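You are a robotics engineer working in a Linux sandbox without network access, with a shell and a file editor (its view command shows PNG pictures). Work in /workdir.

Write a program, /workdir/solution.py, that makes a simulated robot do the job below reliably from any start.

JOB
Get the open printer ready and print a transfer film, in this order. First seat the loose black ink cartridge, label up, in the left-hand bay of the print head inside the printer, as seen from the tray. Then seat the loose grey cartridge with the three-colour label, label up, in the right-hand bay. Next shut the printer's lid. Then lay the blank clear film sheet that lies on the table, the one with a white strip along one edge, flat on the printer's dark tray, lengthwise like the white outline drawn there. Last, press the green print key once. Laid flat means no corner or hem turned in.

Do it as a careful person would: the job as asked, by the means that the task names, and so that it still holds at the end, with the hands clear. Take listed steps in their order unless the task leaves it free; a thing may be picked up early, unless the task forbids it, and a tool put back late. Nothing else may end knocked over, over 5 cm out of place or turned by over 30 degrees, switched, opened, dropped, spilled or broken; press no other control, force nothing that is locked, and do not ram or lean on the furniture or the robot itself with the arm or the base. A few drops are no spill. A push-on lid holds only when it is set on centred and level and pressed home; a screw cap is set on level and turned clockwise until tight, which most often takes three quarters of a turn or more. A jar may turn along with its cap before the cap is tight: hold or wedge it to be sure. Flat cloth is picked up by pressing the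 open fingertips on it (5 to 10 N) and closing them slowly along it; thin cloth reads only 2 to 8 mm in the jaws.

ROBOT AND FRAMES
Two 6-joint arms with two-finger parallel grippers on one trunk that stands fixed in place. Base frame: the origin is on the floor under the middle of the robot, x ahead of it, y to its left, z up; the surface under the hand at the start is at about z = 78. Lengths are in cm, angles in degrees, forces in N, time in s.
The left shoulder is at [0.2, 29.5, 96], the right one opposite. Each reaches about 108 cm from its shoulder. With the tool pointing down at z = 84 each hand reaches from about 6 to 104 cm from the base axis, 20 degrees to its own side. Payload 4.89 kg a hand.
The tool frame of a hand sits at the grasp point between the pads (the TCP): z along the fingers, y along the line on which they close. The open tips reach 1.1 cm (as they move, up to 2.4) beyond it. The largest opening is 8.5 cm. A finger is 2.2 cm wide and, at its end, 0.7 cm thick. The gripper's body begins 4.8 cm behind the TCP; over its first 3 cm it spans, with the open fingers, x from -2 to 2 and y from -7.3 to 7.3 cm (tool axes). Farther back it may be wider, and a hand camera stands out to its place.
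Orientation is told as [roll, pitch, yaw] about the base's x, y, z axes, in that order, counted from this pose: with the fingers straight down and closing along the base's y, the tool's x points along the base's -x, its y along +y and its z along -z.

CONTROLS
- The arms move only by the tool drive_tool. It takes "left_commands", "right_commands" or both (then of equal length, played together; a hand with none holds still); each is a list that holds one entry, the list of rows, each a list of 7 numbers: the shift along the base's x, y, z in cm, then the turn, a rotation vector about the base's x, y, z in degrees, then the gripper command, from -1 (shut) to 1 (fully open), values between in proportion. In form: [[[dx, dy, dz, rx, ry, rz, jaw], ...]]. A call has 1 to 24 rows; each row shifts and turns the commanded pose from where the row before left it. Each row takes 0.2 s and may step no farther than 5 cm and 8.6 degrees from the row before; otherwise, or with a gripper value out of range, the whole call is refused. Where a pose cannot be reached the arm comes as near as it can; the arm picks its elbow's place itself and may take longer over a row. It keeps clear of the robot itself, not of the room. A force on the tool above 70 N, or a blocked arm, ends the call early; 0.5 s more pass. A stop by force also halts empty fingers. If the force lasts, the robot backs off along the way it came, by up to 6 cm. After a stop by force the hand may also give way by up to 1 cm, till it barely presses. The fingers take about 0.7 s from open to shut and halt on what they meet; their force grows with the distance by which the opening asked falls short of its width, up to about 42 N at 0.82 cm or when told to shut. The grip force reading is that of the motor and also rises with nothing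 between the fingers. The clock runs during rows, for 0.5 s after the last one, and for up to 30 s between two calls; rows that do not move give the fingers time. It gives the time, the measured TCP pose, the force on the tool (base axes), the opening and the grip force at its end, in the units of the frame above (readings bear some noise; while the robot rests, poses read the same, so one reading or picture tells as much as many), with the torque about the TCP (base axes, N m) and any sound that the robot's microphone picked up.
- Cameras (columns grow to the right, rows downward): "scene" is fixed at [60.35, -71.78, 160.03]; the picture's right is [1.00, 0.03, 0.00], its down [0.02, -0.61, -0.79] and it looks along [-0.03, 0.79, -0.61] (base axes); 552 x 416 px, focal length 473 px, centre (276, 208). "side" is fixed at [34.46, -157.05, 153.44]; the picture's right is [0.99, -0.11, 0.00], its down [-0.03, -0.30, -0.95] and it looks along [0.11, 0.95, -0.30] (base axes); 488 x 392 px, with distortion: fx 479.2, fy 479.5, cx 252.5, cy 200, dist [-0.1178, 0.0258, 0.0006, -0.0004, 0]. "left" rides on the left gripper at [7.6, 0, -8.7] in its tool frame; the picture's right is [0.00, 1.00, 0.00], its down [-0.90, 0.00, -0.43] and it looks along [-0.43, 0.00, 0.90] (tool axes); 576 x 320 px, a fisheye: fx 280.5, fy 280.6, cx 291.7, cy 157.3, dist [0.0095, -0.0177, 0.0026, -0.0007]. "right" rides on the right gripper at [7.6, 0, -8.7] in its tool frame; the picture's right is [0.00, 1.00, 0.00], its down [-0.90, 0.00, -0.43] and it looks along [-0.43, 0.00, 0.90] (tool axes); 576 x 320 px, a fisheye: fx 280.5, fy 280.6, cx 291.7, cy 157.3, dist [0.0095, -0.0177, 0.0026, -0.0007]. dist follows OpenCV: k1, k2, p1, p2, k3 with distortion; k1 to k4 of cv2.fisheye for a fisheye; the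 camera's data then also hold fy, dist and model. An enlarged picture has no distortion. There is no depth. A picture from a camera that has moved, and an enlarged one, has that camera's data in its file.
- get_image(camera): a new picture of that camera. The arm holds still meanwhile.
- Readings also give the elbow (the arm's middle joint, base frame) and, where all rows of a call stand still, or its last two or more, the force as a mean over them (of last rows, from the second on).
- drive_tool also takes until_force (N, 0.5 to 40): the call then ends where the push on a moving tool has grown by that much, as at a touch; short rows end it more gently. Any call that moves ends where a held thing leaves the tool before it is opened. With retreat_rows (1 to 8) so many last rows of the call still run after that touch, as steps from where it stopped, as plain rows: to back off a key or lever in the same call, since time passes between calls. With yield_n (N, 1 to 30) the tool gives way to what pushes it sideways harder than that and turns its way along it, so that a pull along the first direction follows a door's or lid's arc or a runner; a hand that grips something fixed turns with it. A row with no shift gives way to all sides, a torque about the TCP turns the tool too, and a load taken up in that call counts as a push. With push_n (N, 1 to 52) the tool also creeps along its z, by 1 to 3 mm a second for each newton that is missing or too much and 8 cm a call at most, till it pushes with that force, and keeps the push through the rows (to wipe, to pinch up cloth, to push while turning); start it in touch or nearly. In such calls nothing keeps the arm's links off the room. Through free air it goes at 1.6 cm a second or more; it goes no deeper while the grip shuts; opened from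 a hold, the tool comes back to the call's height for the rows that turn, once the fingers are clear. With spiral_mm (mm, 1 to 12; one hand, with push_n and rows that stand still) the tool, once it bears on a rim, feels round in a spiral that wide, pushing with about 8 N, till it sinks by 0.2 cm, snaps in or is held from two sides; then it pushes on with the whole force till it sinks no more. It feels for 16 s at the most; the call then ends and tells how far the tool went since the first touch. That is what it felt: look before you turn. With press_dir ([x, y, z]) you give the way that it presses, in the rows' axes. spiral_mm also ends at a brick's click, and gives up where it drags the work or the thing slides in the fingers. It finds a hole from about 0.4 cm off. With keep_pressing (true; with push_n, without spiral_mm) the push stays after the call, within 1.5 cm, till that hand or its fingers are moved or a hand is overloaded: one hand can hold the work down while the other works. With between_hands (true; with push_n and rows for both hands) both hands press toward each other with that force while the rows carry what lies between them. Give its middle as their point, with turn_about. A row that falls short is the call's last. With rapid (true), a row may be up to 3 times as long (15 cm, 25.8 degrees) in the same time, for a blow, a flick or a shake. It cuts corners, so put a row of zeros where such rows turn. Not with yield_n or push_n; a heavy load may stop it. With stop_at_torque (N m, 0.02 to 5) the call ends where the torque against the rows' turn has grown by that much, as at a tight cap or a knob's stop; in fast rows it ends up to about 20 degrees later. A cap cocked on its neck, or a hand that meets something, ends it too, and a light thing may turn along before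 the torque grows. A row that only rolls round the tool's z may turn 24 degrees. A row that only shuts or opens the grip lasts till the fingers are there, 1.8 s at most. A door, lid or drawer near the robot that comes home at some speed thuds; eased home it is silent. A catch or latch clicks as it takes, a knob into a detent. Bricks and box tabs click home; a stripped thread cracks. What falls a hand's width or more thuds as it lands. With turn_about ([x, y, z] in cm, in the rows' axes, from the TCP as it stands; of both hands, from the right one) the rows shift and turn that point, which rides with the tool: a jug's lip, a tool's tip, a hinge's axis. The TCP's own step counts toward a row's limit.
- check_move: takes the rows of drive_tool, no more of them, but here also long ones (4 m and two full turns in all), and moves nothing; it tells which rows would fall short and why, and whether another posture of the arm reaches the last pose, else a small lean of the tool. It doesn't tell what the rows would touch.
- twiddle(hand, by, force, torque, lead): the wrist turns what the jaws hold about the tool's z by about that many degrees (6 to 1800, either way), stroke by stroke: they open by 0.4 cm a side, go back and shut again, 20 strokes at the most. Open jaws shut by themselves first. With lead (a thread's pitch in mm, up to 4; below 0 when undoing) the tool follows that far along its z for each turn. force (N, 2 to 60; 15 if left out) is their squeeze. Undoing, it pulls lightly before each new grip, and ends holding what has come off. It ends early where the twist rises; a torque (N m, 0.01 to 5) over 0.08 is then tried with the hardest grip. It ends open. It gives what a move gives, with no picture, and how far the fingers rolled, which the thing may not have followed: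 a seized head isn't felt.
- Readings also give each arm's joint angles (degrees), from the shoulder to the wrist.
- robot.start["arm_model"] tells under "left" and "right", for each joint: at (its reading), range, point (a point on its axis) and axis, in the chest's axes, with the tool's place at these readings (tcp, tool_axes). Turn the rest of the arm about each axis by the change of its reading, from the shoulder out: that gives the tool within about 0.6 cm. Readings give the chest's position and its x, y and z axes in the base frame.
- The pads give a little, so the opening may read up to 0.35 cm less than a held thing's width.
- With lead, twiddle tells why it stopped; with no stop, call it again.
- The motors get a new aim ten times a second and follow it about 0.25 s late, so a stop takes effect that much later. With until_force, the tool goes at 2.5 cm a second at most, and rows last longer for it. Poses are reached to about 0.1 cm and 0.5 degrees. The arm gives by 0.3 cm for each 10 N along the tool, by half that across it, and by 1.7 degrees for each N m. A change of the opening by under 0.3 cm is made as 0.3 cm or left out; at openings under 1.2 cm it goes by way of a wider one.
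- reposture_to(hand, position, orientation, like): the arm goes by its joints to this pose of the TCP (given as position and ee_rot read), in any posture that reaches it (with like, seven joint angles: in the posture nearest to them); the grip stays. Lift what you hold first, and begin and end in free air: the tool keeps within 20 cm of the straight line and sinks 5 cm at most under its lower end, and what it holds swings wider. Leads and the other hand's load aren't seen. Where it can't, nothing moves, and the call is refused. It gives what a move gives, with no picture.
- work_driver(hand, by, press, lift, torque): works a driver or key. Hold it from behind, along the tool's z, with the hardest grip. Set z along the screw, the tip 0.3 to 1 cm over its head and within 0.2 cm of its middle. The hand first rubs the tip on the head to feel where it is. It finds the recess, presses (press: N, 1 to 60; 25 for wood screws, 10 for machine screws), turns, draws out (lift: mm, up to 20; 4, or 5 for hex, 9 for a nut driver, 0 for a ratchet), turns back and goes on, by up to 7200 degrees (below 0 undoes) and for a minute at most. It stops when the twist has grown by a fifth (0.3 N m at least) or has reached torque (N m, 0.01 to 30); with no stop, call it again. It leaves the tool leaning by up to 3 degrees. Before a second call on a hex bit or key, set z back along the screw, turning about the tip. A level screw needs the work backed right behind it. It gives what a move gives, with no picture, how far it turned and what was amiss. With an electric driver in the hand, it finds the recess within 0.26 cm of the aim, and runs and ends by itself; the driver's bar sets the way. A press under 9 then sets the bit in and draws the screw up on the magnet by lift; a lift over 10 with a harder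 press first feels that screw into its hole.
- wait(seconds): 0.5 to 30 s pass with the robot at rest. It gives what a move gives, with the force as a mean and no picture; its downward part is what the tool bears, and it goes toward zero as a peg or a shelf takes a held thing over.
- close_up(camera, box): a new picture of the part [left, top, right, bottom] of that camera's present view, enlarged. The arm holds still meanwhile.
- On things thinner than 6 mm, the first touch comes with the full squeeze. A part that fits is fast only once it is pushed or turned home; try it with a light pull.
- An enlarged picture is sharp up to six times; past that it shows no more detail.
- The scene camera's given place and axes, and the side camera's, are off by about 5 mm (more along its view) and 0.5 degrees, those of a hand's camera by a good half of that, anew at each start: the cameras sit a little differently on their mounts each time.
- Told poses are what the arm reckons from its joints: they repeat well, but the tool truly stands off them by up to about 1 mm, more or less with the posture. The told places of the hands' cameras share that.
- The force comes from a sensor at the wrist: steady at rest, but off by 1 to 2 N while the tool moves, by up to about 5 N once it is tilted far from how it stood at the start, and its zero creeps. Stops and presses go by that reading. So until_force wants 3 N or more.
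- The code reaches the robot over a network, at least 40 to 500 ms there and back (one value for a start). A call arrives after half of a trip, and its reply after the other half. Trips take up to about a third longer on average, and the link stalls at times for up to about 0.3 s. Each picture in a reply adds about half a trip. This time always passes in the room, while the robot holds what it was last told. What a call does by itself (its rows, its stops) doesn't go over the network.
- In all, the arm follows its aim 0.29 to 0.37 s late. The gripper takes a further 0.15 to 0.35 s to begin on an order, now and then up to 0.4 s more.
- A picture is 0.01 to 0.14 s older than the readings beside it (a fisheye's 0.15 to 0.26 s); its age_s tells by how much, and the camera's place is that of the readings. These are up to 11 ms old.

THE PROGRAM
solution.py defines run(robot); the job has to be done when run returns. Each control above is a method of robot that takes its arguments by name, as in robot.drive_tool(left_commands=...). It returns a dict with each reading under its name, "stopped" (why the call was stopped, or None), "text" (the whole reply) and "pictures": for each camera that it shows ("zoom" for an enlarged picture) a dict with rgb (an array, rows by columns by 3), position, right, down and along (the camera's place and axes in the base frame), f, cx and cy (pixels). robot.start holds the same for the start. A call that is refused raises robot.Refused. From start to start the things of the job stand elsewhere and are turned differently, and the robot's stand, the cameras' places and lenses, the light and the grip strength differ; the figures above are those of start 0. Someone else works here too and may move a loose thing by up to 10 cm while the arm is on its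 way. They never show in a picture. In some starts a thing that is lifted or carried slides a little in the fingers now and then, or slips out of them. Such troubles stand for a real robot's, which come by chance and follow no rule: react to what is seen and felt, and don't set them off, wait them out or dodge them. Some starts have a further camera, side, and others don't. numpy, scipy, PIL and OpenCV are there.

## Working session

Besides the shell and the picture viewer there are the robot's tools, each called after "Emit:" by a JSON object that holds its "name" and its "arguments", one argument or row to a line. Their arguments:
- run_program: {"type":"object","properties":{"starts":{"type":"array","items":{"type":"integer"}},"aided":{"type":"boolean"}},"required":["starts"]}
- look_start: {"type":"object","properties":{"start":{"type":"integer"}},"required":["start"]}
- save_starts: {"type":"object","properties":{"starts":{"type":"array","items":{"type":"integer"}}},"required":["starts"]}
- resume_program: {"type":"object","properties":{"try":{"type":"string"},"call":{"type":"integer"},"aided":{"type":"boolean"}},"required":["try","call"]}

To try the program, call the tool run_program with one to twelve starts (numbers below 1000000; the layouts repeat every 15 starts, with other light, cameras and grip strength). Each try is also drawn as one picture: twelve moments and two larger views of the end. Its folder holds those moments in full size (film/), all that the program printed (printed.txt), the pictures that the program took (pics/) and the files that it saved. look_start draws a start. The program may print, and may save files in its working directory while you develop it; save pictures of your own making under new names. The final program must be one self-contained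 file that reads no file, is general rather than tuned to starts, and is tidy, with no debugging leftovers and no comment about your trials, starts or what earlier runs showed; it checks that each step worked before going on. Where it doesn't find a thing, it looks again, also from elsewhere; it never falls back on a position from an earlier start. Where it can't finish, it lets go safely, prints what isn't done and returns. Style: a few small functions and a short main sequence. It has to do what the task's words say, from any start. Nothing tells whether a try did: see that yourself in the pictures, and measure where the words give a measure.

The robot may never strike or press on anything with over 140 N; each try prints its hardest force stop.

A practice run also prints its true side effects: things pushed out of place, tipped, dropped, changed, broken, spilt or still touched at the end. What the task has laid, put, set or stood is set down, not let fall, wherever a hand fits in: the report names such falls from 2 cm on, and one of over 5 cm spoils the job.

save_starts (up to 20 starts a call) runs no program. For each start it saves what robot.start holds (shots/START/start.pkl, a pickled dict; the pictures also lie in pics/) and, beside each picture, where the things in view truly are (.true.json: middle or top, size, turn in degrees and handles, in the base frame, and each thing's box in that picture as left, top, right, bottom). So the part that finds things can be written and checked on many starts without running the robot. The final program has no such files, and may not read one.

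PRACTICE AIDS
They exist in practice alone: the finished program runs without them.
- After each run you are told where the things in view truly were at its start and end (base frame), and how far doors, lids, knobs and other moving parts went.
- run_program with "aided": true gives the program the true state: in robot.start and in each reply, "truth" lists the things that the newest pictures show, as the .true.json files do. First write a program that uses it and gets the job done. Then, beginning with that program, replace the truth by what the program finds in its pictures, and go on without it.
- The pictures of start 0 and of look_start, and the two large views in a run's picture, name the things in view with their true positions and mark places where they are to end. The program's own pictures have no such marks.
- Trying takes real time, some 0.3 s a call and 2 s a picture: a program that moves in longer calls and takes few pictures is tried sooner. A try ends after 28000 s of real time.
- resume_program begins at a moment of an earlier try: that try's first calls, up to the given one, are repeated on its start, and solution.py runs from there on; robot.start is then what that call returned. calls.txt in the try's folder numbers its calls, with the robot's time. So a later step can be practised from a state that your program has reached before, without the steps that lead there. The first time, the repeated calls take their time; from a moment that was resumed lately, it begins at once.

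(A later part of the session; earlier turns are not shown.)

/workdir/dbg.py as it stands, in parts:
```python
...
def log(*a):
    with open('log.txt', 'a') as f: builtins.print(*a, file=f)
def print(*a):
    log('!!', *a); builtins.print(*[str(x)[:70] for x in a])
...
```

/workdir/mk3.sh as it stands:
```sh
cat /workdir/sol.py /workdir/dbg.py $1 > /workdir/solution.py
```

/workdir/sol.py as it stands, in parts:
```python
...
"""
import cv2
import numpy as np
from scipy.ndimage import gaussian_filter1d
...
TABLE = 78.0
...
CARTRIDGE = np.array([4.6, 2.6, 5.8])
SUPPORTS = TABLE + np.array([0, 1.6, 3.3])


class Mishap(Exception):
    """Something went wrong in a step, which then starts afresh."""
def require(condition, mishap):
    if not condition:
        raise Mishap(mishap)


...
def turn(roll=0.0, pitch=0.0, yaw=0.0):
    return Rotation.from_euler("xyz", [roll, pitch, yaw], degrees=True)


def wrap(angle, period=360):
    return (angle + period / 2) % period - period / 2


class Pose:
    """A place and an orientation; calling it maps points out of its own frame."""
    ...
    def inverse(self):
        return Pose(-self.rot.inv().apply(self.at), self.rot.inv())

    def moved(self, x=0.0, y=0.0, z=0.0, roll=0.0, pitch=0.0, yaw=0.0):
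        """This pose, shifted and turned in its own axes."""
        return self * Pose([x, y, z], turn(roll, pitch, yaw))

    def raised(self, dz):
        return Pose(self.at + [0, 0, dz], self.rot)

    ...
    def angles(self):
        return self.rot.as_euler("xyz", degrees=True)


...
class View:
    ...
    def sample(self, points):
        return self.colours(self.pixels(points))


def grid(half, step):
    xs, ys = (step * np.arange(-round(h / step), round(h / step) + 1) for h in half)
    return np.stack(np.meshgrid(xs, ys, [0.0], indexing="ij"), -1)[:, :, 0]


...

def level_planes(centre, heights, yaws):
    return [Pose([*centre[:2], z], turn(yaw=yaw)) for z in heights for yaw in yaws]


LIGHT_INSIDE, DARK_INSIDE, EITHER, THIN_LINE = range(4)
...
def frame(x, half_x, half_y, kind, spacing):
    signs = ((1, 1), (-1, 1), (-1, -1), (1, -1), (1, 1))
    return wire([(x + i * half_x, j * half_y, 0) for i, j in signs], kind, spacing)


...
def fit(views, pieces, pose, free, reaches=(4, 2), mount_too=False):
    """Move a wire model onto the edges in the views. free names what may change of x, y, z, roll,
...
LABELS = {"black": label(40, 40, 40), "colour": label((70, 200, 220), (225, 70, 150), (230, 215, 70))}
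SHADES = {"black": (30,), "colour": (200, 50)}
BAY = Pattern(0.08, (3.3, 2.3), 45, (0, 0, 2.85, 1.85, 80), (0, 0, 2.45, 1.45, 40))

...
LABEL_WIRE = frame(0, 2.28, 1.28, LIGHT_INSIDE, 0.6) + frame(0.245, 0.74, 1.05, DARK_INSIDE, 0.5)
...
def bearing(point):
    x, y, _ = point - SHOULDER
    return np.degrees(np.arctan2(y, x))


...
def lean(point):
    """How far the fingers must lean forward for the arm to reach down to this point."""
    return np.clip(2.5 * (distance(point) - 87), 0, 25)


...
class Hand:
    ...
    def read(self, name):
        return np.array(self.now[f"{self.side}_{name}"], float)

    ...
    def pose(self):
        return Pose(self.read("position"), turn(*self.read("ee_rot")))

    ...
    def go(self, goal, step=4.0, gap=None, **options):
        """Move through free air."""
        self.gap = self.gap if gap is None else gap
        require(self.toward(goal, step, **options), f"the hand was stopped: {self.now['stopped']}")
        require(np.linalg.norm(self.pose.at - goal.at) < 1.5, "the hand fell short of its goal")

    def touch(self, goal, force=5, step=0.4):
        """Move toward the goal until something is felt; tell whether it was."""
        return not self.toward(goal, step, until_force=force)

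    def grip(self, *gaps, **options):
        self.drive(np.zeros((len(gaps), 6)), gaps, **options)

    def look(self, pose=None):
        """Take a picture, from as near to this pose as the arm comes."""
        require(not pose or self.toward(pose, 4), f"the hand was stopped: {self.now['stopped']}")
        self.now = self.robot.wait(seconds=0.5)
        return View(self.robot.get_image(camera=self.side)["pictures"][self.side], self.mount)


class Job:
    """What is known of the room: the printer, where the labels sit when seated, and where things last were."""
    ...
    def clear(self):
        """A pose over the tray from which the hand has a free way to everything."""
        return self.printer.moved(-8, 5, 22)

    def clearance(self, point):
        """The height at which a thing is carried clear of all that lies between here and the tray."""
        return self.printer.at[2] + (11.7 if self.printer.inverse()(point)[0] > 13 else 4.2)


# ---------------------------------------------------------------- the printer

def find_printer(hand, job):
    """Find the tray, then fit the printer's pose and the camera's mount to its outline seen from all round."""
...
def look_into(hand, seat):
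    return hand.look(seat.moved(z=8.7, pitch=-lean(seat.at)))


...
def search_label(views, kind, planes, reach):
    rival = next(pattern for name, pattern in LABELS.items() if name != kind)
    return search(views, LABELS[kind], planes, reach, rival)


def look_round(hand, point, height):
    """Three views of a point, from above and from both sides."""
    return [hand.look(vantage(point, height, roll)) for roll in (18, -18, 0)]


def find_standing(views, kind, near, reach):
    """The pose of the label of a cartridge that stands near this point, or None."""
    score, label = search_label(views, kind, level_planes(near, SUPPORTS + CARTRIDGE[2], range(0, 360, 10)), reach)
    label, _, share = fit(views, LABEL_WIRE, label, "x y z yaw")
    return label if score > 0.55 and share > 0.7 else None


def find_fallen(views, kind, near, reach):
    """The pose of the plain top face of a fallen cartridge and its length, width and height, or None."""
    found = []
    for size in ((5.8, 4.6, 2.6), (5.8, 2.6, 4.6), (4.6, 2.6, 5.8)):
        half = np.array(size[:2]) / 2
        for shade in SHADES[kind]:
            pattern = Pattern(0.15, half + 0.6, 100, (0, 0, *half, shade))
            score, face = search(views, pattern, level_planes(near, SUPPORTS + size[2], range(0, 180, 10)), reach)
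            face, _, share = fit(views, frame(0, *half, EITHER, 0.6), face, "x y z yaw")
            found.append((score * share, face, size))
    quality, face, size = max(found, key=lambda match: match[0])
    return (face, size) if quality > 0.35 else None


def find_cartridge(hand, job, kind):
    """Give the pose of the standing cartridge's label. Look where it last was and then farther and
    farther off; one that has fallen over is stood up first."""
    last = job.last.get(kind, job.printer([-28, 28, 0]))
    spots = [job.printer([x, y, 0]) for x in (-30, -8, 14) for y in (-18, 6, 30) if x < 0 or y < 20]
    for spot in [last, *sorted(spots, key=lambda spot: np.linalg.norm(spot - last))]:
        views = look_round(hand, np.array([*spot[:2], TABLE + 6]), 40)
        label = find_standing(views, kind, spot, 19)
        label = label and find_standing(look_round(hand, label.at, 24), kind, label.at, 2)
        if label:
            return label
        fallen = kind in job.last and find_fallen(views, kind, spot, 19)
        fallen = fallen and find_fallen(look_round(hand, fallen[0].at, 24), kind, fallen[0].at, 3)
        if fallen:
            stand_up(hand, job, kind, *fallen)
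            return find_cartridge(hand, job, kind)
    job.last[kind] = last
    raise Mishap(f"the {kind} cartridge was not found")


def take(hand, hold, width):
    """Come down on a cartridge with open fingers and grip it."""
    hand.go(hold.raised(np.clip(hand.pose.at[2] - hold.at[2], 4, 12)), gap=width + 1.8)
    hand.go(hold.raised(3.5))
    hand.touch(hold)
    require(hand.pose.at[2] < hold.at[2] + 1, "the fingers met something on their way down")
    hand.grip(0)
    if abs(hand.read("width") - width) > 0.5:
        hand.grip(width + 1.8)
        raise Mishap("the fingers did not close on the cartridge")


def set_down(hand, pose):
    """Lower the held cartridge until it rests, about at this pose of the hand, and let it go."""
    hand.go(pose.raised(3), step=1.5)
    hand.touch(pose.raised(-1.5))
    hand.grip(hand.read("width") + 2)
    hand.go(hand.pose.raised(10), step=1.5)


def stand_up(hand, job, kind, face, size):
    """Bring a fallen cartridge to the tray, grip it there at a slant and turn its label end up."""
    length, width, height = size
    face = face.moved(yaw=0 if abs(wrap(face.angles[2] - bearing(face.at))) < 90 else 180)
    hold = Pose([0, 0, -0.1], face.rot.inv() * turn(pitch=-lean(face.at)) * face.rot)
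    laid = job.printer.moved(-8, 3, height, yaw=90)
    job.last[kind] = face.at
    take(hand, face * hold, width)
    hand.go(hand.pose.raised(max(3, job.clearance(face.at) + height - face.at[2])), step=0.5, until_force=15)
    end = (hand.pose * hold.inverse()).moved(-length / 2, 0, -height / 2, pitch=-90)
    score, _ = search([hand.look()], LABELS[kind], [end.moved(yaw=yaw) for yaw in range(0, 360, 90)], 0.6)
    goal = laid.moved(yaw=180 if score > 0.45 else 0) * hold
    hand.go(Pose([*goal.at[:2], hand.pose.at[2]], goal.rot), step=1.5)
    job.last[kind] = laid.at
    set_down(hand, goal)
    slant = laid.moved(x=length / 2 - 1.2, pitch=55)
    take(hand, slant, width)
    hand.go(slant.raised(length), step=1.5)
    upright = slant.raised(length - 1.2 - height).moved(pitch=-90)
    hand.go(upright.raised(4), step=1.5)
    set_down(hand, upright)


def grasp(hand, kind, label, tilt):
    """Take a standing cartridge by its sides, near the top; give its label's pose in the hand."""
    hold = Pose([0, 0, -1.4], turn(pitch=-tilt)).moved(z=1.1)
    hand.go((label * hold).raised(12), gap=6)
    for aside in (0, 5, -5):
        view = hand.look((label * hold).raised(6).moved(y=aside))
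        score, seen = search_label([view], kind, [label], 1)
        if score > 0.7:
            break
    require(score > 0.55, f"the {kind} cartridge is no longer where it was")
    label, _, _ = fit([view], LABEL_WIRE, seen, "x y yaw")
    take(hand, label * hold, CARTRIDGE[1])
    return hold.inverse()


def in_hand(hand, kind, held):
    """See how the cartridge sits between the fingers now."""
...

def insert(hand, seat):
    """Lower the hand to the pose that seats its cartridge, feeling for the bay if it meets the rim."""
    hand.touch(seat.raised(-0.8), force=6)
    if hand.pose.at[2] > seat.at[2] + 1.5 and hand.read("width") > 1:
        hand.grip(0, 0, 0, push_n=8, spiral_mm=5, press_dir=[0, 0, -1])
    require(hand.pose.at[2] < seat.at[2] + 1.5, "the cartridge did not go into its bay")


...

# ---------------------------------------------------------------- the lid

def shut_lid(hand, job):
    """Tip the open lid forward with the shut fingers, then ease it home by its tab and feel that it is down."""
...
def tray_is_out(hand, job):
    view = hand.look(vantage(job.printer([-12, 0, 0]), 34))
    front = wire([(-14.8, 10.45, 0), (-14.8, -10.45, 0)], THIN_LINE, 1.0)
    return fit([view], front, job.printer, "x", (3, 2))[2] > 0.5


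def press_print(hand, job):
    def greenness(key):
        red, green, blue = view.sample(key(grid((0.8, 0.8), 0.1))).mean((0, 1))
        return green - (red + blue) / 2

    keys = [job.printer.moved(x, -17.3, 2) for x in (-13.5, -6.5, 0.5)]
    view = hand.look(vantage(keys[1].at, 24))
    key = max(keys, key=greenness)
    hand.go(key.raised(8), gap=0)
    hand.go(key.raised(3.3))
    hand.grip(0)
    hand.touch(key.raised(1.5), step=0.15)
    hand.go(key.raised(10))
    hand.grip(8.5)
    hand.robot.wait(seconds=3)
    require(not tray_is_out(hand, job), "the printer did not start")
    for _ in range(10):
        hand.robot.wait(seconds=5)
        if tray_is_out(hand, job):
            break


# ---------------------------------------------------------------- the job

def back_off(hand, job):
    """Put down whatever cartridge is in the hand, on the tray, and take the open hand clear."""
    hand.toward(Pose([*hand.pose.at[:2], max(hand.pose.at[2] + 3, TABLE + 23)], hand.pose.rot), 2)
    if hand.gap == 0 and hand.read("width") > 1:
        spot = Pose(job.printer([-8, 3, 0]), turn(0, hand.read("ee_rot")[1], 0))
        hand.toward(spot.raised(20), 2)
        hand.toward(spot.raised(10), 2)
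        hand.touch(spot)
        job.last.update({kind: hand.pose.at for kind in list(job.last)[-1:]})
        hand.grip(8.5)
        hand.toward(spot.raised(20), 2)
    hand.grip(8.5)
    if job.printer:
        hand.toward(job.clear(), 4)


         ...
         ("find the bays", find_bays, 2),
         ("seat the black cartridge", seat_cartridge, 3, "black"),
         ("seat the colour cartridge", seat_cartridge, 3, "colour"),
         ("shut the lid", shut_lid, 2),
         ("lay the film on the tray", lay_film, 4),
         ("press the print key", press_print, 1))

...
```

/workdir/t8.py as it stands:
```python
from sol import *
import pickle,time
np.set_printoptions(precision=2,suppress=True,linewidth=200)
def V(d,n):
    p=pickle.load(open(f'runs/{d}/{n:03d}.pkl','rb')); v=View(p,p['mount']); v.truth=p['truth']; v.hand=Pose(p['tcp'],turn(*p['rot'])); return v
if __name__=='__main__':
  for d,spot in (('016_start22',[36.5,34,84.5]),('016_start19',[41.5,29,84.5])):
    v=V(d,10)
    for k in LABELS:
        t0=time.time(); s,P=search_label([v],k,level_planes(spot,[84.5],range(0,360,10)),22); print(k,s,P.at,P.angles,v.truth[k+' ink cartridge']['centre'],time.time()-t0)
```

```bash
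cd /workdir && cat > ds.py <<'E'
from t8 import *
import glob,os,re
def sets(pattern='runs/020_*'):
    out=[]
    for d in sorted(glob.glob(pattern)):
        L=open(d+'/log.txt').read().split('\n'); b=os.path.basename(d)
        pr=[l for l in L if l.startswith('PRINTER')][0]; a=np.array(re.findall(r'-?[\d.]+',pr),float); printer=Pose(a[:3],turn(*a[3:]))
        for l in L:
            if l.startswith('SET'):
                _,w,kind,n=l.split(); n=int(n); t=V(b,n+2).truth
                if kind+' ink cartridge' in t: out.append((b,w,kind,n,printer,t[kind+' ink cartridge'],t.get(('colour' if kind=='black' else 'black')+' ink cartridge')))
    return out
def aim(v,z):
    # point the view was aimed at
    d=v.hand.rot.apply([0.25,0,-1]); cam=v.hand([-7.6,0,8.7]); return cam+d*(z-cam[2])/d[2]
E
cat > fb2.py <<'E'
from ds import *
import sys
SIZES=((5.8,4.6,2.6),(5.8,2.6,4.6),(4.6,2.6,5.8))
def face_scores(views, plane, points, step, half, c=0.03, pen=1.0):
    sides=0; inside=0
    nx,ny=(np.round(half/step)).astype(int)
    for view in views:
        image=cv2.GaussianBlur(np.log(view.sample(plane(points)).mean(-1)+12),(0,0),0.7)
        gx,gy=np.abs(np.gradient(image))/step
        ex=cv2.blur(np.tanh(np.maximum(gx-gy,0)/c),(2*ny-1,1))
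        ey=cv2.blur(np.tanh(np.maximum(gy-gx,0)/c),(1,2*nx-1))
        sides=sides+np.array([np.roll(ex,nx,0),np.roll(ex,-nx,0),np.roll(ey,ny,1),np.roll(ey,-ny,1)])
        inside=inside+cv2.blur(np.tanh((gx+gy)/c/2),(2*ny-5,2*nx-5))
    return np.maximum(sides/len(views),0).prod(0)**.25-pen*inside/len(views)
def peaks(views,printer,near,reach,step=0.2,K=5,**k):
    pts=grid((reach+3,reach+3),step); m=round(3/step); out=[]
    for size in SIZES:
        for plane in level_planes(near,SUPPORTS+size[2],range(0,180,10)):
            x,y,_=np.moveaxis((printer.inverse()*plane)(pts),-1,0)
            ok=((x>-16)&(abs(y+1)<20.5))==(plane.at[2]-size[2]>80)
            ok&=(x<24)&~((x>18)&(y>4)&(y<17))
            if not ok.any(): continue
            s=(face_scores(views,plane,pts,step,np.array(size[:2])/2,**k)*ok)[m:-m,m:-m].copy()
            for _ in range(2):
                _,v,_,(c,r)=cv2.minMaxLoc(s); out.append((v,plane.moved(*pts[r+m,c+m]),size)); s[max(0,r-15):r+15,max(0,c-15):c+15]=-1
    out.sort(key=lambda x:-x[0]); res=[]
    for o in out:
        if all(np.linalg.norm(o[1].at[:2]-r[1].at[:2])>2.5 for r in res): res.append(o)
    return res[:K]
def job(a):
    b,w,kind,n,printer,t,other=a
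    vs=[V(b,n+i) for i in range(NV)]; c=np.array(t['centre']); H=t['foot_top_z'][1]-t['foot_top_z'][0]
    near=aim(vs[2],84) if w=='far' else c
    o=f'{b[-2:]} {w} {kind:6} {n:3} H{H:.1f} z{t["foot_top_z"][0]}'
    for s,P,size in peaks(vs,printer,near,15 if w=='far' else 3,K=3,c=0.2):
        F,_,sh=fit(vs,frame(0,size[0]/2,size[1]/2,EITHER,0.6),P,'x y z yaw')
        e=np.linalg.norm(P.at[:2]-c[:2])
        tag=f'T{np.linalg.norm(F.at[:2]-c[:2]):.1f}{"" if abs(size[2]-H)<.6 else "SIZE"}' if e<2 else 'other' if other and np.linalg.norm(P.at[:2]-other['centre'][:2])<2.5 else str((P.at-printer.at)[:2].round())
        o+=f' | {s:.2f} {sh:.2f} dz{F.at[2]-P.at[2]:.1f} {tag}'
    return o
NV=int(sys.argv[1]) if len(sys.argv)>1 else 3
if __name__=='__main__':
    from multiprocessing import Pool
    for o in Pool(2).imap(job,sorted(sets(),key=lambda a:(a[1],a[2]))): print(o)
E
time OMP_NUM_THREADS=1 python3 fb2.py 3
```

```text
19 far black   14 H2.6 z81.5 | 0.47 0.93 dz0.2 T0.1 | 0.10 0.51 dz-0.5 [-2. 17.] | 0.09 0.33 dz-0.0 [-13.  17.]
19 far black   24 H5.8 z81.5 | 0.50 0.93 dz0.1 T0.2 | 0.21 0.60 dz0.1 [-12.   6.] | 0.12 0.60 dz-0.2 [-12.   9.]
19 far black   34 H4.6 z81.5 | 0.45 0.89 dz-0.4 T0.2 | 0.23 0.50 dz-1.1 [-12.   7.] | 0.22 0.48 dz0.1 [-11. -16.]
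22 far black   14 H4.6 z81.5 | 0.42 0.86 dz0.1 T0.3 | 0.10 0.56 dz0.3 [-17.  -7.] | 0.09 0.35 dz-0.2 [ 4. 16.]
22 far black   24 H4.6 z81.5 | 0.39 0.95 dz0.2 T0.3 | 0.27 0.77 dz-1.5 [ 13. -15.] | 0.20 0.46 dz0.0 [ -4. -16.]
30 far black   14 H4.6 z78.0 | 0.58 0.82 dz0.0 T0.2 | 0.38 1.00 dz-0.1 other | 0.17 0.71 dz0.4 [-16.  18.]
30 far black   34 H3.0 z81.5 | 0.54 0.89 dz0.5 T0.1 | 0.18 0.64 dz-0.2 [-15.  17.] | 0.12 0.67 dz-0.3 [-14.  -5.]
30 far black   49 H2.6 z78.0 | 0.65 0.94 dz-0.2 T0.1 | 0.38 1.00 dz-0.0 other | 0.12 0.56 dz0.1 [-17.  30.]
30 far black   64 H2.6 z78.0 | 0.46 0.82 dz-0.3 T0.2 | 0.37 1.00 dz-0.1 other | 0.18 0.69 dz0.5 [-16.  18.]
30 far black   79 H2.6 z81.5 | 0.65 0.81 dz-0.0 T0.2 | 0.25 0.56 dz-1.0 [ -5. -18.] | 0.17 0.67 dz1.4 [15. -1.]
31 far black   14 H2.6 z81.5 | 0.46 0.74 dz-0.0 T0.1 | 0.22 0.82 dz-1.9 [ 13. -16.] | 0.19 0.46 dz-0.2 [16. -1.]
31 far black   29 H2.6 z78.0 | 0.72 1.00 dz-0.1 other | 0.52 0.84 dz-0.3 T0.2 | 0.19 0.46 dz-0.6 [-48.  37.]
31 far black   44 H2.6 z78.0 | 0.55 0.74 dz0.0 T0.1 | 0.29 0.61 dz-0.6 [-16.  16.] | 0.15 0.49 dz-0.2 [-14.   6.]
31 far black   59 H2.6 z78.0 | 0.64 1.00 dz-0.1 other | 0.53 0.87 dz-0.4 T0.3 | 0.15 0.50 dz1.9 [-17.  32.]
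31 far black   74 H2.6 z78.0 | 0.59 0.76 dz0.3 T0.3 | 0.40 1.00 dz-0.0 other | 0.22 0.65 dz-0.4 [-17.  17.]
22 far colour  44 H2.6 z78.0 | 0.87 0.98 dz0.1 T0.1 | 0.18 0.40 dz-0.4 [-47.  19.] | 0.17 0.35 dz0.0 [-47.  11.]
22 far colour  59 H2.6 z78.0 | 0.86 1.00 dz-0.0 T0.2 | 0.16 0.60 dz0.1 [-16.  17.] | 0.12 0.51 dz-0.3 [-15.   7.]
22 far colour  69 H2.6 z78.0 | 0.81 0.94 dz-0.0 T0.2 | 0.12 0.41 dz0.2 [-49.   6.] | 0.11 0.49 dz1.1 [-47.  17.]
22 far colour  84 H2.6 z78.0 | 0.79 1.00 dz0.0 T0.1 | 0.18 0.65 dz-0.2 [-17.  17.] | 0.12 0.45 dz-0.3 [-15.   7.]
22 far colour  94 H5.8 z81.5 | 0.91 1.00 dz0.2 T0.1 | 0.31 0.80 dz-0.1 other | 0.18 0.79 dz-0.4 [-12.   7.]
22 far colour 104 H4.6 z81.5 | 0.93 1.00 dz0.2 T0.1 | 0.39 0.86 dz-0.2 other | 0.15 0.82 dz-0.3 [-12.   7.]
22 far colour 113 H4.6 z81.5 | 0.71 0.90 dz0.1 T0.1 | 0.31 0.79 dz-0.2 other | 0.21 0.38 dz-0.4 [ -4. -16.]
30 far colour  99 H2.6 z78.0 | 0.90 1.00 dz-0.1 T0.2 | 0.19 0.53 dz0.0 [-15.   8.] | 0.17 0.68 dz0.1 [-17.  18.]
31 far colour  94 H2.6 z81.5 | 0.78 1.00 dz0.1 T0.2 | 0.21 0.65 dz-1.0 [ 13. -16.] | 0.21 1.00 dz0.2 other
31 far colour 103 H2.6 z81.5 | 0.70 0.99 dz0.0 T0.2 | 0.23 1.00 dz0.1 other | 0.18 0.58 dz-1.2 [ 23. -11.]
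19 near black   18 H2.6 z81.5 | 0.50 0.94 dz0.2 T0.1 | -0.00 0.41 dz-1.5 [-13.   5.] | -0.00 0.44 dz0.4 [-13.   8.]
19 near black   28 H5.8 z81.5 | 0.52 0.85 dz0.1 T0.2 | -0.00 0.27 dz-0.1 [-9.  2.] | -0.00 0.31 dz0.8 [-10.   5.]
19 near black   38 H4.6 z81.5 | 0.41 0.81 dz0.2 T0.1 | 0.07 0.39 dz0.1 [-11.   7.] | -0.00 0.26 dz-0.7 [-9.  3.]
22 near black   18 H4.6 z81.5 | 0.43 0.90 dz-0.2 T0.1 | -0.01 0.36 dz-3.1 [2. 2.] | -0.02 0.25 dz-0.3 [-5. -2.]
22 near black   28 H4.6 z81.5 | 0.45 0.80 dz0.1 T0.1 | -0.02 0.14 dz-0.8 [ 2. -0.] | -0.05 0.28 dz0.6 [1. 2.]
30 near black   18 H4.6 z78.0 | 0.50 0.88 dz-0.0 T0.2 | -0.06 0.60 dz0.4 [-30.  23.] | -0.07 0.49 dz0.1 [-31.  26.]
30 near black   38 H3.0 z81.5 | 0.53 0.81 dz0.3 T0.2 | -0.00 0.39 dz-0.0 [-16.   4.] | -0.00 0.37 dz0.1 [-16.   7.]
30 near black   53 H2.6 z78.0 | 0.50 0.88 dz-0.2 T0.1 | 0.06 0.58 dz0.1 [-16.  25.] | -0.00 0.54 dz-0.0 [-23.  19.]
30 near black   68 H2.6 z78.0 | 0.48 0.79 dz-0.2 T0.1 | -0.01 0.43 dz0.0 [-25.  30.] | -0.07 0.58 dz-0.4 [-22.  34.]
30 near black   83 H2.6 z81.5 | 0.36 0.67 dz-0.1 T0.2 | -0.02 0.54 dz-0.2 [ 5. -7.] | -0.10 0.49 dz-0.3 [10. -7.]
31 near black   18 H2.6 z81.5 | 0.52 0.72 dz0.2 T0.1 | 0.13 0.40 dz1.4 [8. 6.] | -0.20 0.20 dz-0.2 [7. 1.]
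31 near black   33 H2.6 z78.0 | 0.53 0.75 dz-0.4 T0.1 | -0.08 0.42 dz-0.3 [-28.  32.] | -0.17 0.55 dz0.3 [-24.  37.]
31 near black   48 H2.6 z78.0 | 0.49 0.67 dz-0.1 T0.1 | -0.00 0.54 dz0.2 [-25.   5.] | -0.00 0.53 dz0.2 [-27.   8.]
31 near black   63 H2.6 z78.0 | 0.54 0.75 dz-0.0 T0.2 | -0.19 0.39 dz0.1 [-26.  34.] | -0.19 0.64 dz0.1 [-20.  38.]
31 near black   78 H2.6 z78.0 | 0.48 0.81 dz-0.0 T0.3 | -0.16 0.56 dz-0.2 [-22.  10.] | -0.22 0.51 dz-0.0 [-27.   8.]
22 near colour  48 H2.6 z78.0 | 0.83 0.98 dz-0.0 T0.1 | -0.15 0.53 dz-0.3 [-30.  16.] | -0.16 0.68 dz0.1 [-26.  15.]
22 near colour  63 H2.6 z78.0 | 0.87 0.99 dz-0.1 T0.2 | -0.00 0.46 dz-0.3 [-25.  15.] | -0.00 0.39 dz0.1 [-25.  18.]
22 near colour  73 H2.6 z78.0 | 0.78 0.94 dz-0.0 T0.2 | -0.12 0.50 dz0.4 [-26.  18.] | -0.12 0.57 dz0.1 [-32.  13.]
22 near colour  88 H2.6 z78.0 | 0.91 1.00 dz-0.0 T0.1 | -0.04 0.54 dz-0.2 [-27.  24.] | -0.06 0.51 dz0.2 [-23.  24.]
22 near colour  98 H5.8 z81.5 | 0.85 0.97 dz0.2 T0.1 | 0.04 0.54 dz0.1 [-12.   7.] | 0.02 0.31 dz0.2 [-12.   4.]
22 near colour 108 H4.6 z81.5 | 0.83 0.96 dz0.1 T0.1 | 0.12 0.56 dz0.1 [-11.   7.] | 0.11 0.43 dz-0.2 [-5.  7.]
22 near colour 117 H4.6 z81.5 | 0.87 0.96 dz0.1 T0.1 | 0.04 0.43 dz-0.5 [-12.  -4.] | -0.00 0.31 dz-0.2 [-8. -6.]
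30 near colour 103 H2.6 z78.0 | 0.86 1.00 dz-0.2 T0.1 | -0.12 0.46 dz0.1 [-35.  24.] | -0.15 0.49 dz-0.2 [-29.  23.]
31 near colour  98 H2.6 z81.5 | 0.95 1.00 dz0.0 T0.2 | -0.13 0.32 dz-0.1 [10.  6.] | -0.14 0.36 dz-0.2 [11.  2.]
31 near colour 107 H2.6 z81.5 | 0.90 1.00 dz0.0 T0.2 | -0.03 0.37 dz0.2 [11.  6.] | -0.11 0.26 dz0.0 [10.  1.]
real	0m26.475s
user	0m48.243s
sys	0m2.361s
```

```bash
cd /workdir && python3 - <<'E'
s=open('sol.py').read()
def rep(a,b):
    global s
    assert s.count(a)==1,(s.count(a),a)
    s=s.replace(a,b)
def between(a,b,new):
    global s
    i=s.index(a); j=s.index(b,i)
    s=s[:i]+new+s[j:]
rep('''SUPPORTS = TABLE + np.array([0, 1.6, 3.3])
''','''FALLEN_SIZES = ((5.8, 4.6, 2.6), (5.8, 2.6, 4.6), (4.6, 2.6, 5.8))
CANVAS, DECK, BAY_FLOOR, BAY_RIM = TABLE + np.array([1.6, 3.3, 6.0, 8.5])
''')
rep('SHADES = {"black": (30,), "colour": (200, 50)}\n','')
rep('''def level_planes(''','''def plain_face_scores(views, points, size):
    """For each point of a grid in steps of 0.2: how well a rectangle round it has four edges and none inside."""
    rows, columns = (round(length / 0.4) for length in size)
    sides, inside = 0, 0
    for view in views:
        image = cv2.GaussianBlur(np.log(view.sample(points).mean(-1) + 12), (0, 0), 0.7)
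        slope_x, slope_y = np.abs(np.gradient(image)) / 0.04
        ends = cv2.blur(np.tanh(np.maximum(slope_x - slope_y, 0)), (2 * columns - 1, 1))
        flanks = cv2.blur(np.tanh(np.maximum(slope_y - slope_x, 0)), (1, 2 * rows - 1))
        sides += np.array([[np.roll(ends, way * rows, 0), np.roll(flanks, way * columns, 1)] for way in (-1, 1)])
        inside += cv2.blur(np.tanh((slope_x + slope_y) / 2), (2 * columns - 5, 2 * rows - 5))
    return (np.abs(sides.prod((0, 1))) ** 0.25 - inside) / len(views)


def level_planes(''')
between('''    def clearance(self, point):''','''

# ---------------------------------------------------------------- the printer''','''    def ground(self, points):
        """The height of what lies under these points: the table, the printer's deck or the bays."""
        x, y, _ = np.moveaxis(self.printer.inverse()(points), -1, 0)
        bays, deck = (abs(x - 21) < 4) & (abs(y - 10.5) < 6), (x > -16) & (abs(y + 1) < 20.5)
        return np.select([bays, deck], [BAY_RIM, DECK], TABLE)

    def lift(self, foot):
        """How far to lift a thing whose foot is at this point, so that it clears what is about it."""
        x, _, z = self.printer.inverse()(foot)
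        return max(2, (11.7 if x > 11 else 4.2) - z)
''')
between('def find_standing(','def take(','''def find_standing(views, kind, near, reach):
    """The pose of the label of a cartridge that stands near this point, or None."""
    heights = np.array([TABLE, CANVAS, DECK, BAY_FLOOR, BAY_RIM]) + CARTRIDGE[2]
    score, label = search_label(views, kind, level_planes(near, heights, range(0, 360, 10)), reach)
    label, _, share = fit(views, LABEL_WIRE, label, "x y z yaw")
    return label if score > 0.55 and share > 0.7 else None


def find_fallen(views, job, near, reach):
    """The pose of the top face of a cartridge that lies near this point and its size as it lies, or None."""
    labels = [label for kind in LABELS if (label := find_standing(views, kind, near, reach + 3))]
    found = []
    for size, support in product(FALLEN_SIZES, (TABLE, CANVAS, DECK, BAY_RIM)):
        for plane in level_planes(near, [support + size[2]], range(0, 180, 10)):
            points = plane(grid((reach + 3, reach + 3), 0.2))
            possible = (abs(job.ground(points) + 0.8 - support) < 1) & (np.hypot(*(points - near).T[:2]).T < reach)
            for label in labels:
                possible &= np.hypot(*(points - label.at).T[:2]).T > 3
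            if possible.any():
                scores = plain_face_scores(views, points, size[:2]) * possible
                found.append((scores.max(), Pose(points.reshape(-1, 3)[scores.argmax()], plane.rot), size))
    score, face, size = max(found, key=lambda match: match[0], default=(0, None, None))
    return (face, size) if score > 0.3 else None


def find_cartridge(hand, job, kind):
    """Look where the cartridge last was, then farther and farther off. Give the pose of its label or,
    if it has fallen over, that of its top face together with its size as it lies."""
    last = job.last.get(kind, job.printer([-28, 28, 0]))
    spots = [job.printer([x, y, 0]) for x in (-30, -8, 14) for y in (-16, 6, 28) if x < 0 or y < 20]
    for spot in [last, *sorted(spots, key=lambda spot: np.linalg.norm(spot - last))]:
        views = look_round(hand, np.array([*spot[:2], TABLE + 6]), 40)
        label = find_standing(views, kind, spot, 19)
        if label and (label := find_standing(look_round(hand, label.at, 26), kind, label.at, 2)):
            return label, None
        fallen = kind in job.last and find_fallen(views, job, spot, 17)
        if fallen and (fallen := find_fallen(look_round(hand, fallen[0].at, 26), job, fallen[0].at, 2)):
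            return fallen
    job.last[kind] = last
    raise Mishap(f"the {kind} cartridge was not found")


''')
between('def stand_up(','def grasp(','''def stand_up(hand, job, face, size):
    """Bring a fallen cartridge to the tray, grip it there at a slant and turn its label end up."""
    length, width, height = size
    face = face.moved(yaw=0 if abs(wrap(face.angles[2] - bearing(face.at))) < 90 else 180)
    hold = Pose([0, 0, -0.1], face.rot.inv() * turn(pitch=-lean(face.at)) * face.rot)
    take(hand, face * hold, width)
    hand.go(hand.pose.raised(job.lift(face([0, 0, -height]))), step=0.5, until_force=15)
    near_end = (hand.pose * hold.inverse()).moved(0.1 - length / 2, 0, -height / 2, pitch=-90)
    colours = hand.look().sample(near_end(grid((height / 2 - 1.1, width / 2 - 0.9), 0.1)))
    label_is_near = np.log(colours + 12).std((0, 1)).max() > 0.3
    laid = job.printer.moved(-8, 3, height, yaw=90)
    goal = laid.moved(yaw=180 if label_is_near else 0) * hold
    hand.go(Pose([*goal.at[:2], hand.pose.at[2]], goal.rot), step=1.5)
    set_down(hand, goal)
    slant = laid.moved(x=length / 2 - 1.2, pitch=55)
    take(hand, slant, width)
    hand.go(slant.raised(length), step=1.5)
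    upright = slant.raised(length - 1.2 - height).moved(pitch=-90)
    hand.go(upright.raised(4), step=1.5)
    set_down(hand, upright)


''')
between('def insert(','''

# ---------------------------------------------------------------- the lid''','''def carry_to_bay(hand, job, kind, label):
    """Take the cartridge low over the tray and over the printer's wall, watching it in the fingers, and
    lower it into its bay. Where it meets the rim, feel for the way in."""
    seat, printer = job.seats[kind], job.printer
    held = grasp(hand, kind, label, lean(seat.at))
    start, bay = printer.inverse()([label.at, seat.at])
    stops = ((-10, 5, 10), (11, bay[1] - 2, 10), (11, bay[1] - 2, 17.5))
    for stop in (label.raised(job.lift(label([0, 0, -CARTRIDGE[2]]))),
                 *(printer.moved(*stop) for stop in stops if stop[0] > start[0]), seat.raised(9.2), seat.raised(4.2)):
        held = in_hand(hand, kind, held)
        hand.go(stop * held.inverse(), step=2)
    home = seat * in_hand(hand, kind, held).inverse()
    hand.go(home.raised(4), step=0.5, until_force=6)
    hand.touch(home.raised(-0.8), force=6)
    if hand.pose.at[2] > home.at[2] + 1.5 and hand.read("width") > 1:
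        hand.grip(0, 0, 0, push_n=8, spiral_mm=5, press_dir=[0, 0, -1])
    require(hand.pose.at[2] < home.at[2] + 1.5, f"the {kind} cartridge did not go into its bay")
    hand.grip(4.2)
    hand.go(hand.pose.raised(4.5), step=1.5)
    hand.grip(8.5)


def is_seated(hand, job, kind):
    score, _ = search_label([look_into(hand, job.seats[kind])], kind, [job.seats[kind]], 0.4)
    return score > 0.65


def seat_cartridge(hand, job, kind):
    for _ in range(4):
        top, fallen_size = find_cartridge(hand, job, kind)
        try:
            if fallen_size:
                stand_up(hand, job, top, fallen_size)
                continue
            if np.linalg.norm(top.at - job.seats[kind].at) > 0.6:
                carry_to_bay(hand, job, kind, top)
        finally:
            job.last[kind] = hand.pose.at
        if is_seated(hand, job, kind):
            return hand.go(job.clear())
    raise Mishap(f"the {kind} cartridge does not sit in its bay")
''')
rep('''        job.last.update({kind: hand.pose.at for kind in list(job.last)[-1:]})
''','')
rep('import cv2\n','from itertools import product\n\nimport cv2\n')
rep('seat_cartridge, 3, "black"','seat_cartridge, 6, "black"')
rep('seat_cartridge, 3, "colour"','seat_cartridge, 6, "colour"')
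open('sol.py','w').write(s)
E
python3 --version; cat > fb3.py <<'E'
from ds import *
def job(a):
    b,w,kind,n,printer,t,other=a
    vs=[V(b,n+i) for i in range(3)]; c=np.array(t['centre']); H=t['foot_top_z'][1]-t['foot_top_z'][0]
    near=aim(vs[2],84) if w=='far' else c
    J=Job(); J.printer=printer; t0=time.time()
    r=find_fallen(vs,J,near,17 if w=='far' else 2)
    return f'{b[-2:]} {w} {kind:6} {n:3} H{H:.1f} '+(f'{r[0].at-c-[0,0,H/2]} {r[1]}' if r else 'NONE')+f' {time.time()-t0:.1f}s'
if __name__=='__main__':
    from multiprocessing import Pool
    for o in Pool(2).imap(job,sorted(sets(),key=lambda a:(a[1],a[2]))): print(o)
E
OMP_NUM_THREADS=1 python3 fb3.py
```

```text
Python 3.13.15
Still running in the background as job /tmp/bash_jobs.1000/9dc2a7638989 (pid 3911).
```

```bash
cat /tmp/bash_jobs.1000/9dc2a7638989/stdout; top -bn1 | head -12
```

```text
Python 3.13.15
top - 01:01:08 up  1:59,  0 users,  load average: 3.92, 3.46, 2.03
Tasks: 84 total, 3 running, 81 sleep, 0 d-sleep, 0 stopped, 0 zombie
%Cpu(s): 93.0 us,  4.7 sy,  0.0 ni,  0.0 id,  0.0 wa,  0.0 hi,  0.0 si,  2.3 st 
MiB Mem :   3984.7 total,   3237.1 free,    512.7 used,    465.4 buff/cache     
MiB Swap:      0.0 total,      0.0 free,      0.0 used.   3472.0 avail Mem 

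  PID USER      PR  NI    VIRT    RES    SHR S  %CPU  %MEM     TIME+ COMMAND
 3918 agent     20   0  484564 100732  25732 R  97.7   2.5   9:21.63 python3.13
 3917 agent     20   0  495844 111892  25728 R  92.8   2.7   9:21.65 python3.13
    1 root      10 -10   65976  13700  10128 S   0.0   0.3   0:30.30 process_a+
    2 root      20   0       0      0      0 S   0.0   0.0   0:00.00 kthreadd
    3 root      20   0       0      0      0 S   0.0   0.0   0:00.00 pool_work+
```

```bash
cd /workdir && kill -- -$(cat /tmp/bash_jobs.1000/9dc2a7638989/pid); python3 - <<'E'
s=open('sol.py').read()
i=s.index('def find_fallen('); j=s.index('def find_cartridge(')
s=s[:i]+'''def find_fallen(views, job, near, reach):
    """The pose of the top face of a cartridge that lies near this point and its size as it lies, or None."""
    offsets, found = grid((reach + 3, reach + 3), 0.2), []
    for size, support in product(FALLEN_SIZES, (TABLE, CANVAS, DECK, BAY_RIM)):
        for plane in level_planes(near, [support + size[2]], range(0, 180, 10)):
            points = plane(offsets)
            possible = (abs(job.ground(points) + 0.8 - support) < 1) & (np.linalg.norm(offsets, axis=-1) < reach)
            if possible.any():
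                scores = plain_face_scores(views, points, size[:2]) * possible
                found.append((scores.max(), plane.moved(*offsets.reshape(-1, 3)[scores.argmax()]), size))
    for score, face, size in sorted(found, key=lambda match: -match[0]):
        if score > 0.3 and not any(find_standing(views, kind, face.at, 3) for kind in LABELS):
            return face, size
    return None


'''+s[j:]
open('sol.py','w').write(s)
E
OMP_NUM_THREADS=1 timeout 560 python3 -u fb3.py
```

```text
19 far black   14 H2.6 [-0.26 -0.21 -0.2 ] (5.8, 4.6, 2.6) 8.8s
19 far black   24 H5.8 [-0.17 -0.22 -0.2 ] (4.6, 2.6, 5.8) 8.6s
19 far black   34 H4.6 [ 0.08 -0.23 -0.2 ] (5.8, 2.6, 4.6) 8.5s
22 far black   14 H4.6 [ 0.09 -0.38 -0.2 ] (5.8, 2.6, 4.6) 8.7s
22 far black   24 H4.6 [ 0.22 -0.38 -0.2 ] (5.8, 2.6, 4.6) 8.2s
30 far black   14 H4.6 [ 0.14 -0.03  0.  ] (5.8, 2.6, 4.6) 8.3s
30 far black   34 H3.0 [ 0.26 -0.24 -0.6 ] (5.8, 4.6, 2.6) 8.6s
30 far black   49 H2.6 [-0.1 -0.   0. ] (5.8, 4.6, 2.6) 8.4s
30 far black   64 H2.6 [ 0.12 -0.23  0.  ] (5.8, 4.6, 2.6) 8.5s
30 far black   79 H2.6 [ 0.31  0.07 -0.2 ] (5.8, 4.6, 2.6) 8.8s
31 far black   14 H2.6 [ 0.08 -0.02 -0.2 ] (5.8, 4.6, 2.6) 7.9s
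31 far black   29 H2.6 [-0.07  0.04  0.  ] (5.8, 4.6, 2.6) 21.1s
31 far black   44 H2.6 [ 0.07 -0.17  0.  ] (5.8, 4.6, 2.6) 8.4s
31 far black   59 H2.6 [ 0.01 -0.05  0.  ] (5.8, 4.6, 2.6) 14.9s
31 far black   74 H2.6 [-0.16 -0.15  0.  ] (5.8, 4.6, 2.6) 8.8s
22 far colour  44 H2.6 [ 0.01 -0.12  0.  ] (5.8, 4.6, 2.6) 7.3s
22 far colour  59 H2.6 [ 0.17 -0.14  0.  ] (5.8, 4.6, 2.6) 8.0s
22 far colour  69 H2.6 [ 0.21 -0.08  0.  ] (5.8, 4.6, 2.6) 7.4s
22 far colour  84 H2.6 [ 0.05 -0.25  0.  ] (5.8, 4.6, 2.6) 7.9s
22 far colour  94 H5.8 [ 0.14 -0.14 -0.2 ] (4.6, 2.6, 5.8) 8.4s
22 far colour 104 H4.6 [ 0.12 -0.07 -0.2 ] (5.8, 2.6, 4.6) 8.2s
22 far colour 113 H4.6 [ 0.   -0.01 -0.2 ] (5.8, 2.6, 4.6) 7.0s
30 far colour  99 H2.6 [ 0.08 -0.14  0.  ] (5.8, 4.6, 2.6) 7.6s
31 far colour  94 H2.6 [-0.02 -0.23 -0.2 ] (5.8, 4.6, 2.6) 7.3s
31 far colour 103 H2.6 [-0.09 -0.37 -0.2 ] (5.8, 4.6, 2.6) 7.6s
19 near black   18 H2.6 [ 0.  -0.2 -0.2] (5.8, 4.6, 2.6) 6.1s
19 near black   28 H5.8 [ 0.  -0.2 -0.2] (4.6, 2.6, 5.8) 6.0s
19 near black   38 H4.6 [ 0.  -0.4 -0.2] (5.8, 2.6, 4.6) 6.1s
22 near black   18 H4.6 [ 0.   0.  -0.2] (5.8, 2.6, 4.6) 6.2s
22 near black   28 H4.6 [ 0.   0.  -0.2] (5.8, 2.6, 4.6) 6.1s
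30 near black   18 H4.6 [ 0.2  -0.03  0.  ] (5.8, 2.6, 4.6) 6.2s
30 near black   38 H3.0 [ 0.35 -0.2  -0.6 ] (5.8, 4.6, 2.6) 6.1s
30 near black   53 H2.6 [0. 0. 0.] (5.8, 4.6, 2.6) 6.3s
30 near black   68 H2.6 [0.17 0.1  0.  ] (5.8, 4.6, 2.6) 6.3s
30 near black   83 H2.6 [ 0.   0.  -0.2] (5.8, 4.6, 2.6) 6.3s
31 near black   18 H2.6 [ 0.2  -0.03 -0.2 ] (5.8, 4.6, 2.6) 6.4s
31 near black   33 H2.6 [ 0.2  -0.03  0.  ] (5.8, 4.6, 2.6) 6.1s
31 near black   48 H2.6 [0. 0. 0.] (5.8, 4.6, 2.6) 5.9s
31 near black   63 H2.6 [0. 0. 0.] (5.8, 4.6, 2.6) 6.2s
31 near black   78 H2.6 [-0.26 -0.31  0.  ] (5.8, 4.6, 2.6) 6.3s
22 near colour  48 H2.6 [0. 0. 0.] (5.8, 4.6, 2.6) 6.2s
22 near colour  63 H2.6 [ 0.03 -0.2   0.  ] (5.8, 4.6, 2.6) 6.0s
22 near colour  73 H2.6 [ 0.03 -0.2   0.  ] (5.8, 4.6, 2.6) 6.3s
22 near colour  88 H2.6 [ 0.07 -0.19  0.  ] (5.8, 4.6, 2.6) 6.2s
22 near colour  98 H5.8 [ 0.2  0.  -0.2] (4.6, 2.6, 5.8) 5.9s
22 near colour 108 H4.6 [ 0.2  0.  -0.2] (5.8, 2.6, 4.6) 6.1s
22 near colour 117 H4.6 [ 0.2  0.  -0.2] (5.8, 2.6, 4.6) 6.1s
30 near colour 103 H2.6 [ 0.16 -0.23  0.  ] (5.8, 4.6, 2.6) 6.5s
31 near colour  98 H2.6 [-0.02 -0.28 -0.2 ] (5.8, 4.6, 2.6) 6.5s
31 near colour 107 H2.6 [-0.02 -0.28 -0.2 ] (5.8, 4.6, 2.6) 6.2s
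```

```bash
cd /workdir && python3 - <<'E'
s=open('sol.py').read()
def rep(a,b):
    global s
    assert s.count(a)==1,(s.count(a),a)
    s=s.replace(a,b)
def between(a,b,new):
    global s
    i=s.index(a); j=s.index(b,i)
    s=s[:i]+new+s[j:]
between('    hand.touch(key.raised(1.5), step=0.15)','''

# ---------------------------------------------------------------- the job''','''    hand.touch(key.raised(1.5), force=7, step=0.15)
    clicked = "click" in hand.now["text"]
    hand.go(key.raised(10))
    hand.grip(8.5)
    hand.robot.wait(seconds=3)
    require(clicked or not tray_is_out(hand, job), "the key did not go down")


def await_print(hand, job):
    """Watch the tray run into the printer and come out again."""
    require(not tray_is_out(hand, job), "the printer did not start")
    for _ in range(12):
        hand.robot.wait(seconds=5)
        if tray_is_out(hand, job):
            return
    raise Mishap("the tray did not come out again")
''')
rep('''("press the print key", press_print, 1))''','''("press the print key", press_print, 2),
         ("see the print through", await_print, 1))''')
open('sol.py','w').write(s)
E
./mk3.sh; cat sm.py
```

```text
import sys,glob,re
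for d in sorted(glob.glob(f'runs/{sys.argv[1]}_*')):
    L=open(d+'/log.txt').read().split('\n'); print('==',d)
    for i,l in enumerate(L):
        if l.startswith('!!'):
            if 'printed' not in l:
                print('   ',L[i-1][:230]); print('   ',l[:130])
                nxt=[x for x in L[i:] if 'PIC' in x][:1]; print('      then',[x[:200] for x in nxt])
        if 'spiral' in l or 'insert/grip' in l: print('   ',l[:300])
    def mn(pat,key):
        v=[float(re.search(key,l).group(1)) for l in L if re.search(pat,l)]; return min(v) if v else None
    print('    min: printer',mn('search find_printer',r' (-?\d\.\d\d) \['),mn('fit find_printer',r'share (\S+)'),'bay',mn('fit find_bays',r'share (\S+)'),'survey',mn('search.*find_cartridge/search_label',r' (-?\d\.\d\d) \['),
      'stand',mn('search.*find_standing',r' (-?\d\.\d\d) \['),mn('fit.*find_standing',r'share (\S+)'),'close',mn('search.*grasp',r' (-?\d\.\d\d) \['),'held',mn('fit.*in_hand',r'share (\S+)'),'seated',mn('search seat_cartridge/search_label',r' (-?\d\.\d\d) \['),
      'strip',mn('^  strip',r' (-?\d\.\d\d) \['),mn('fit.*find_film',r'share (\S+)'),mn('fit.*carry_film',r'share (\S+)'),'slides',sum('slide_film/toward' in l for l in L))
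```

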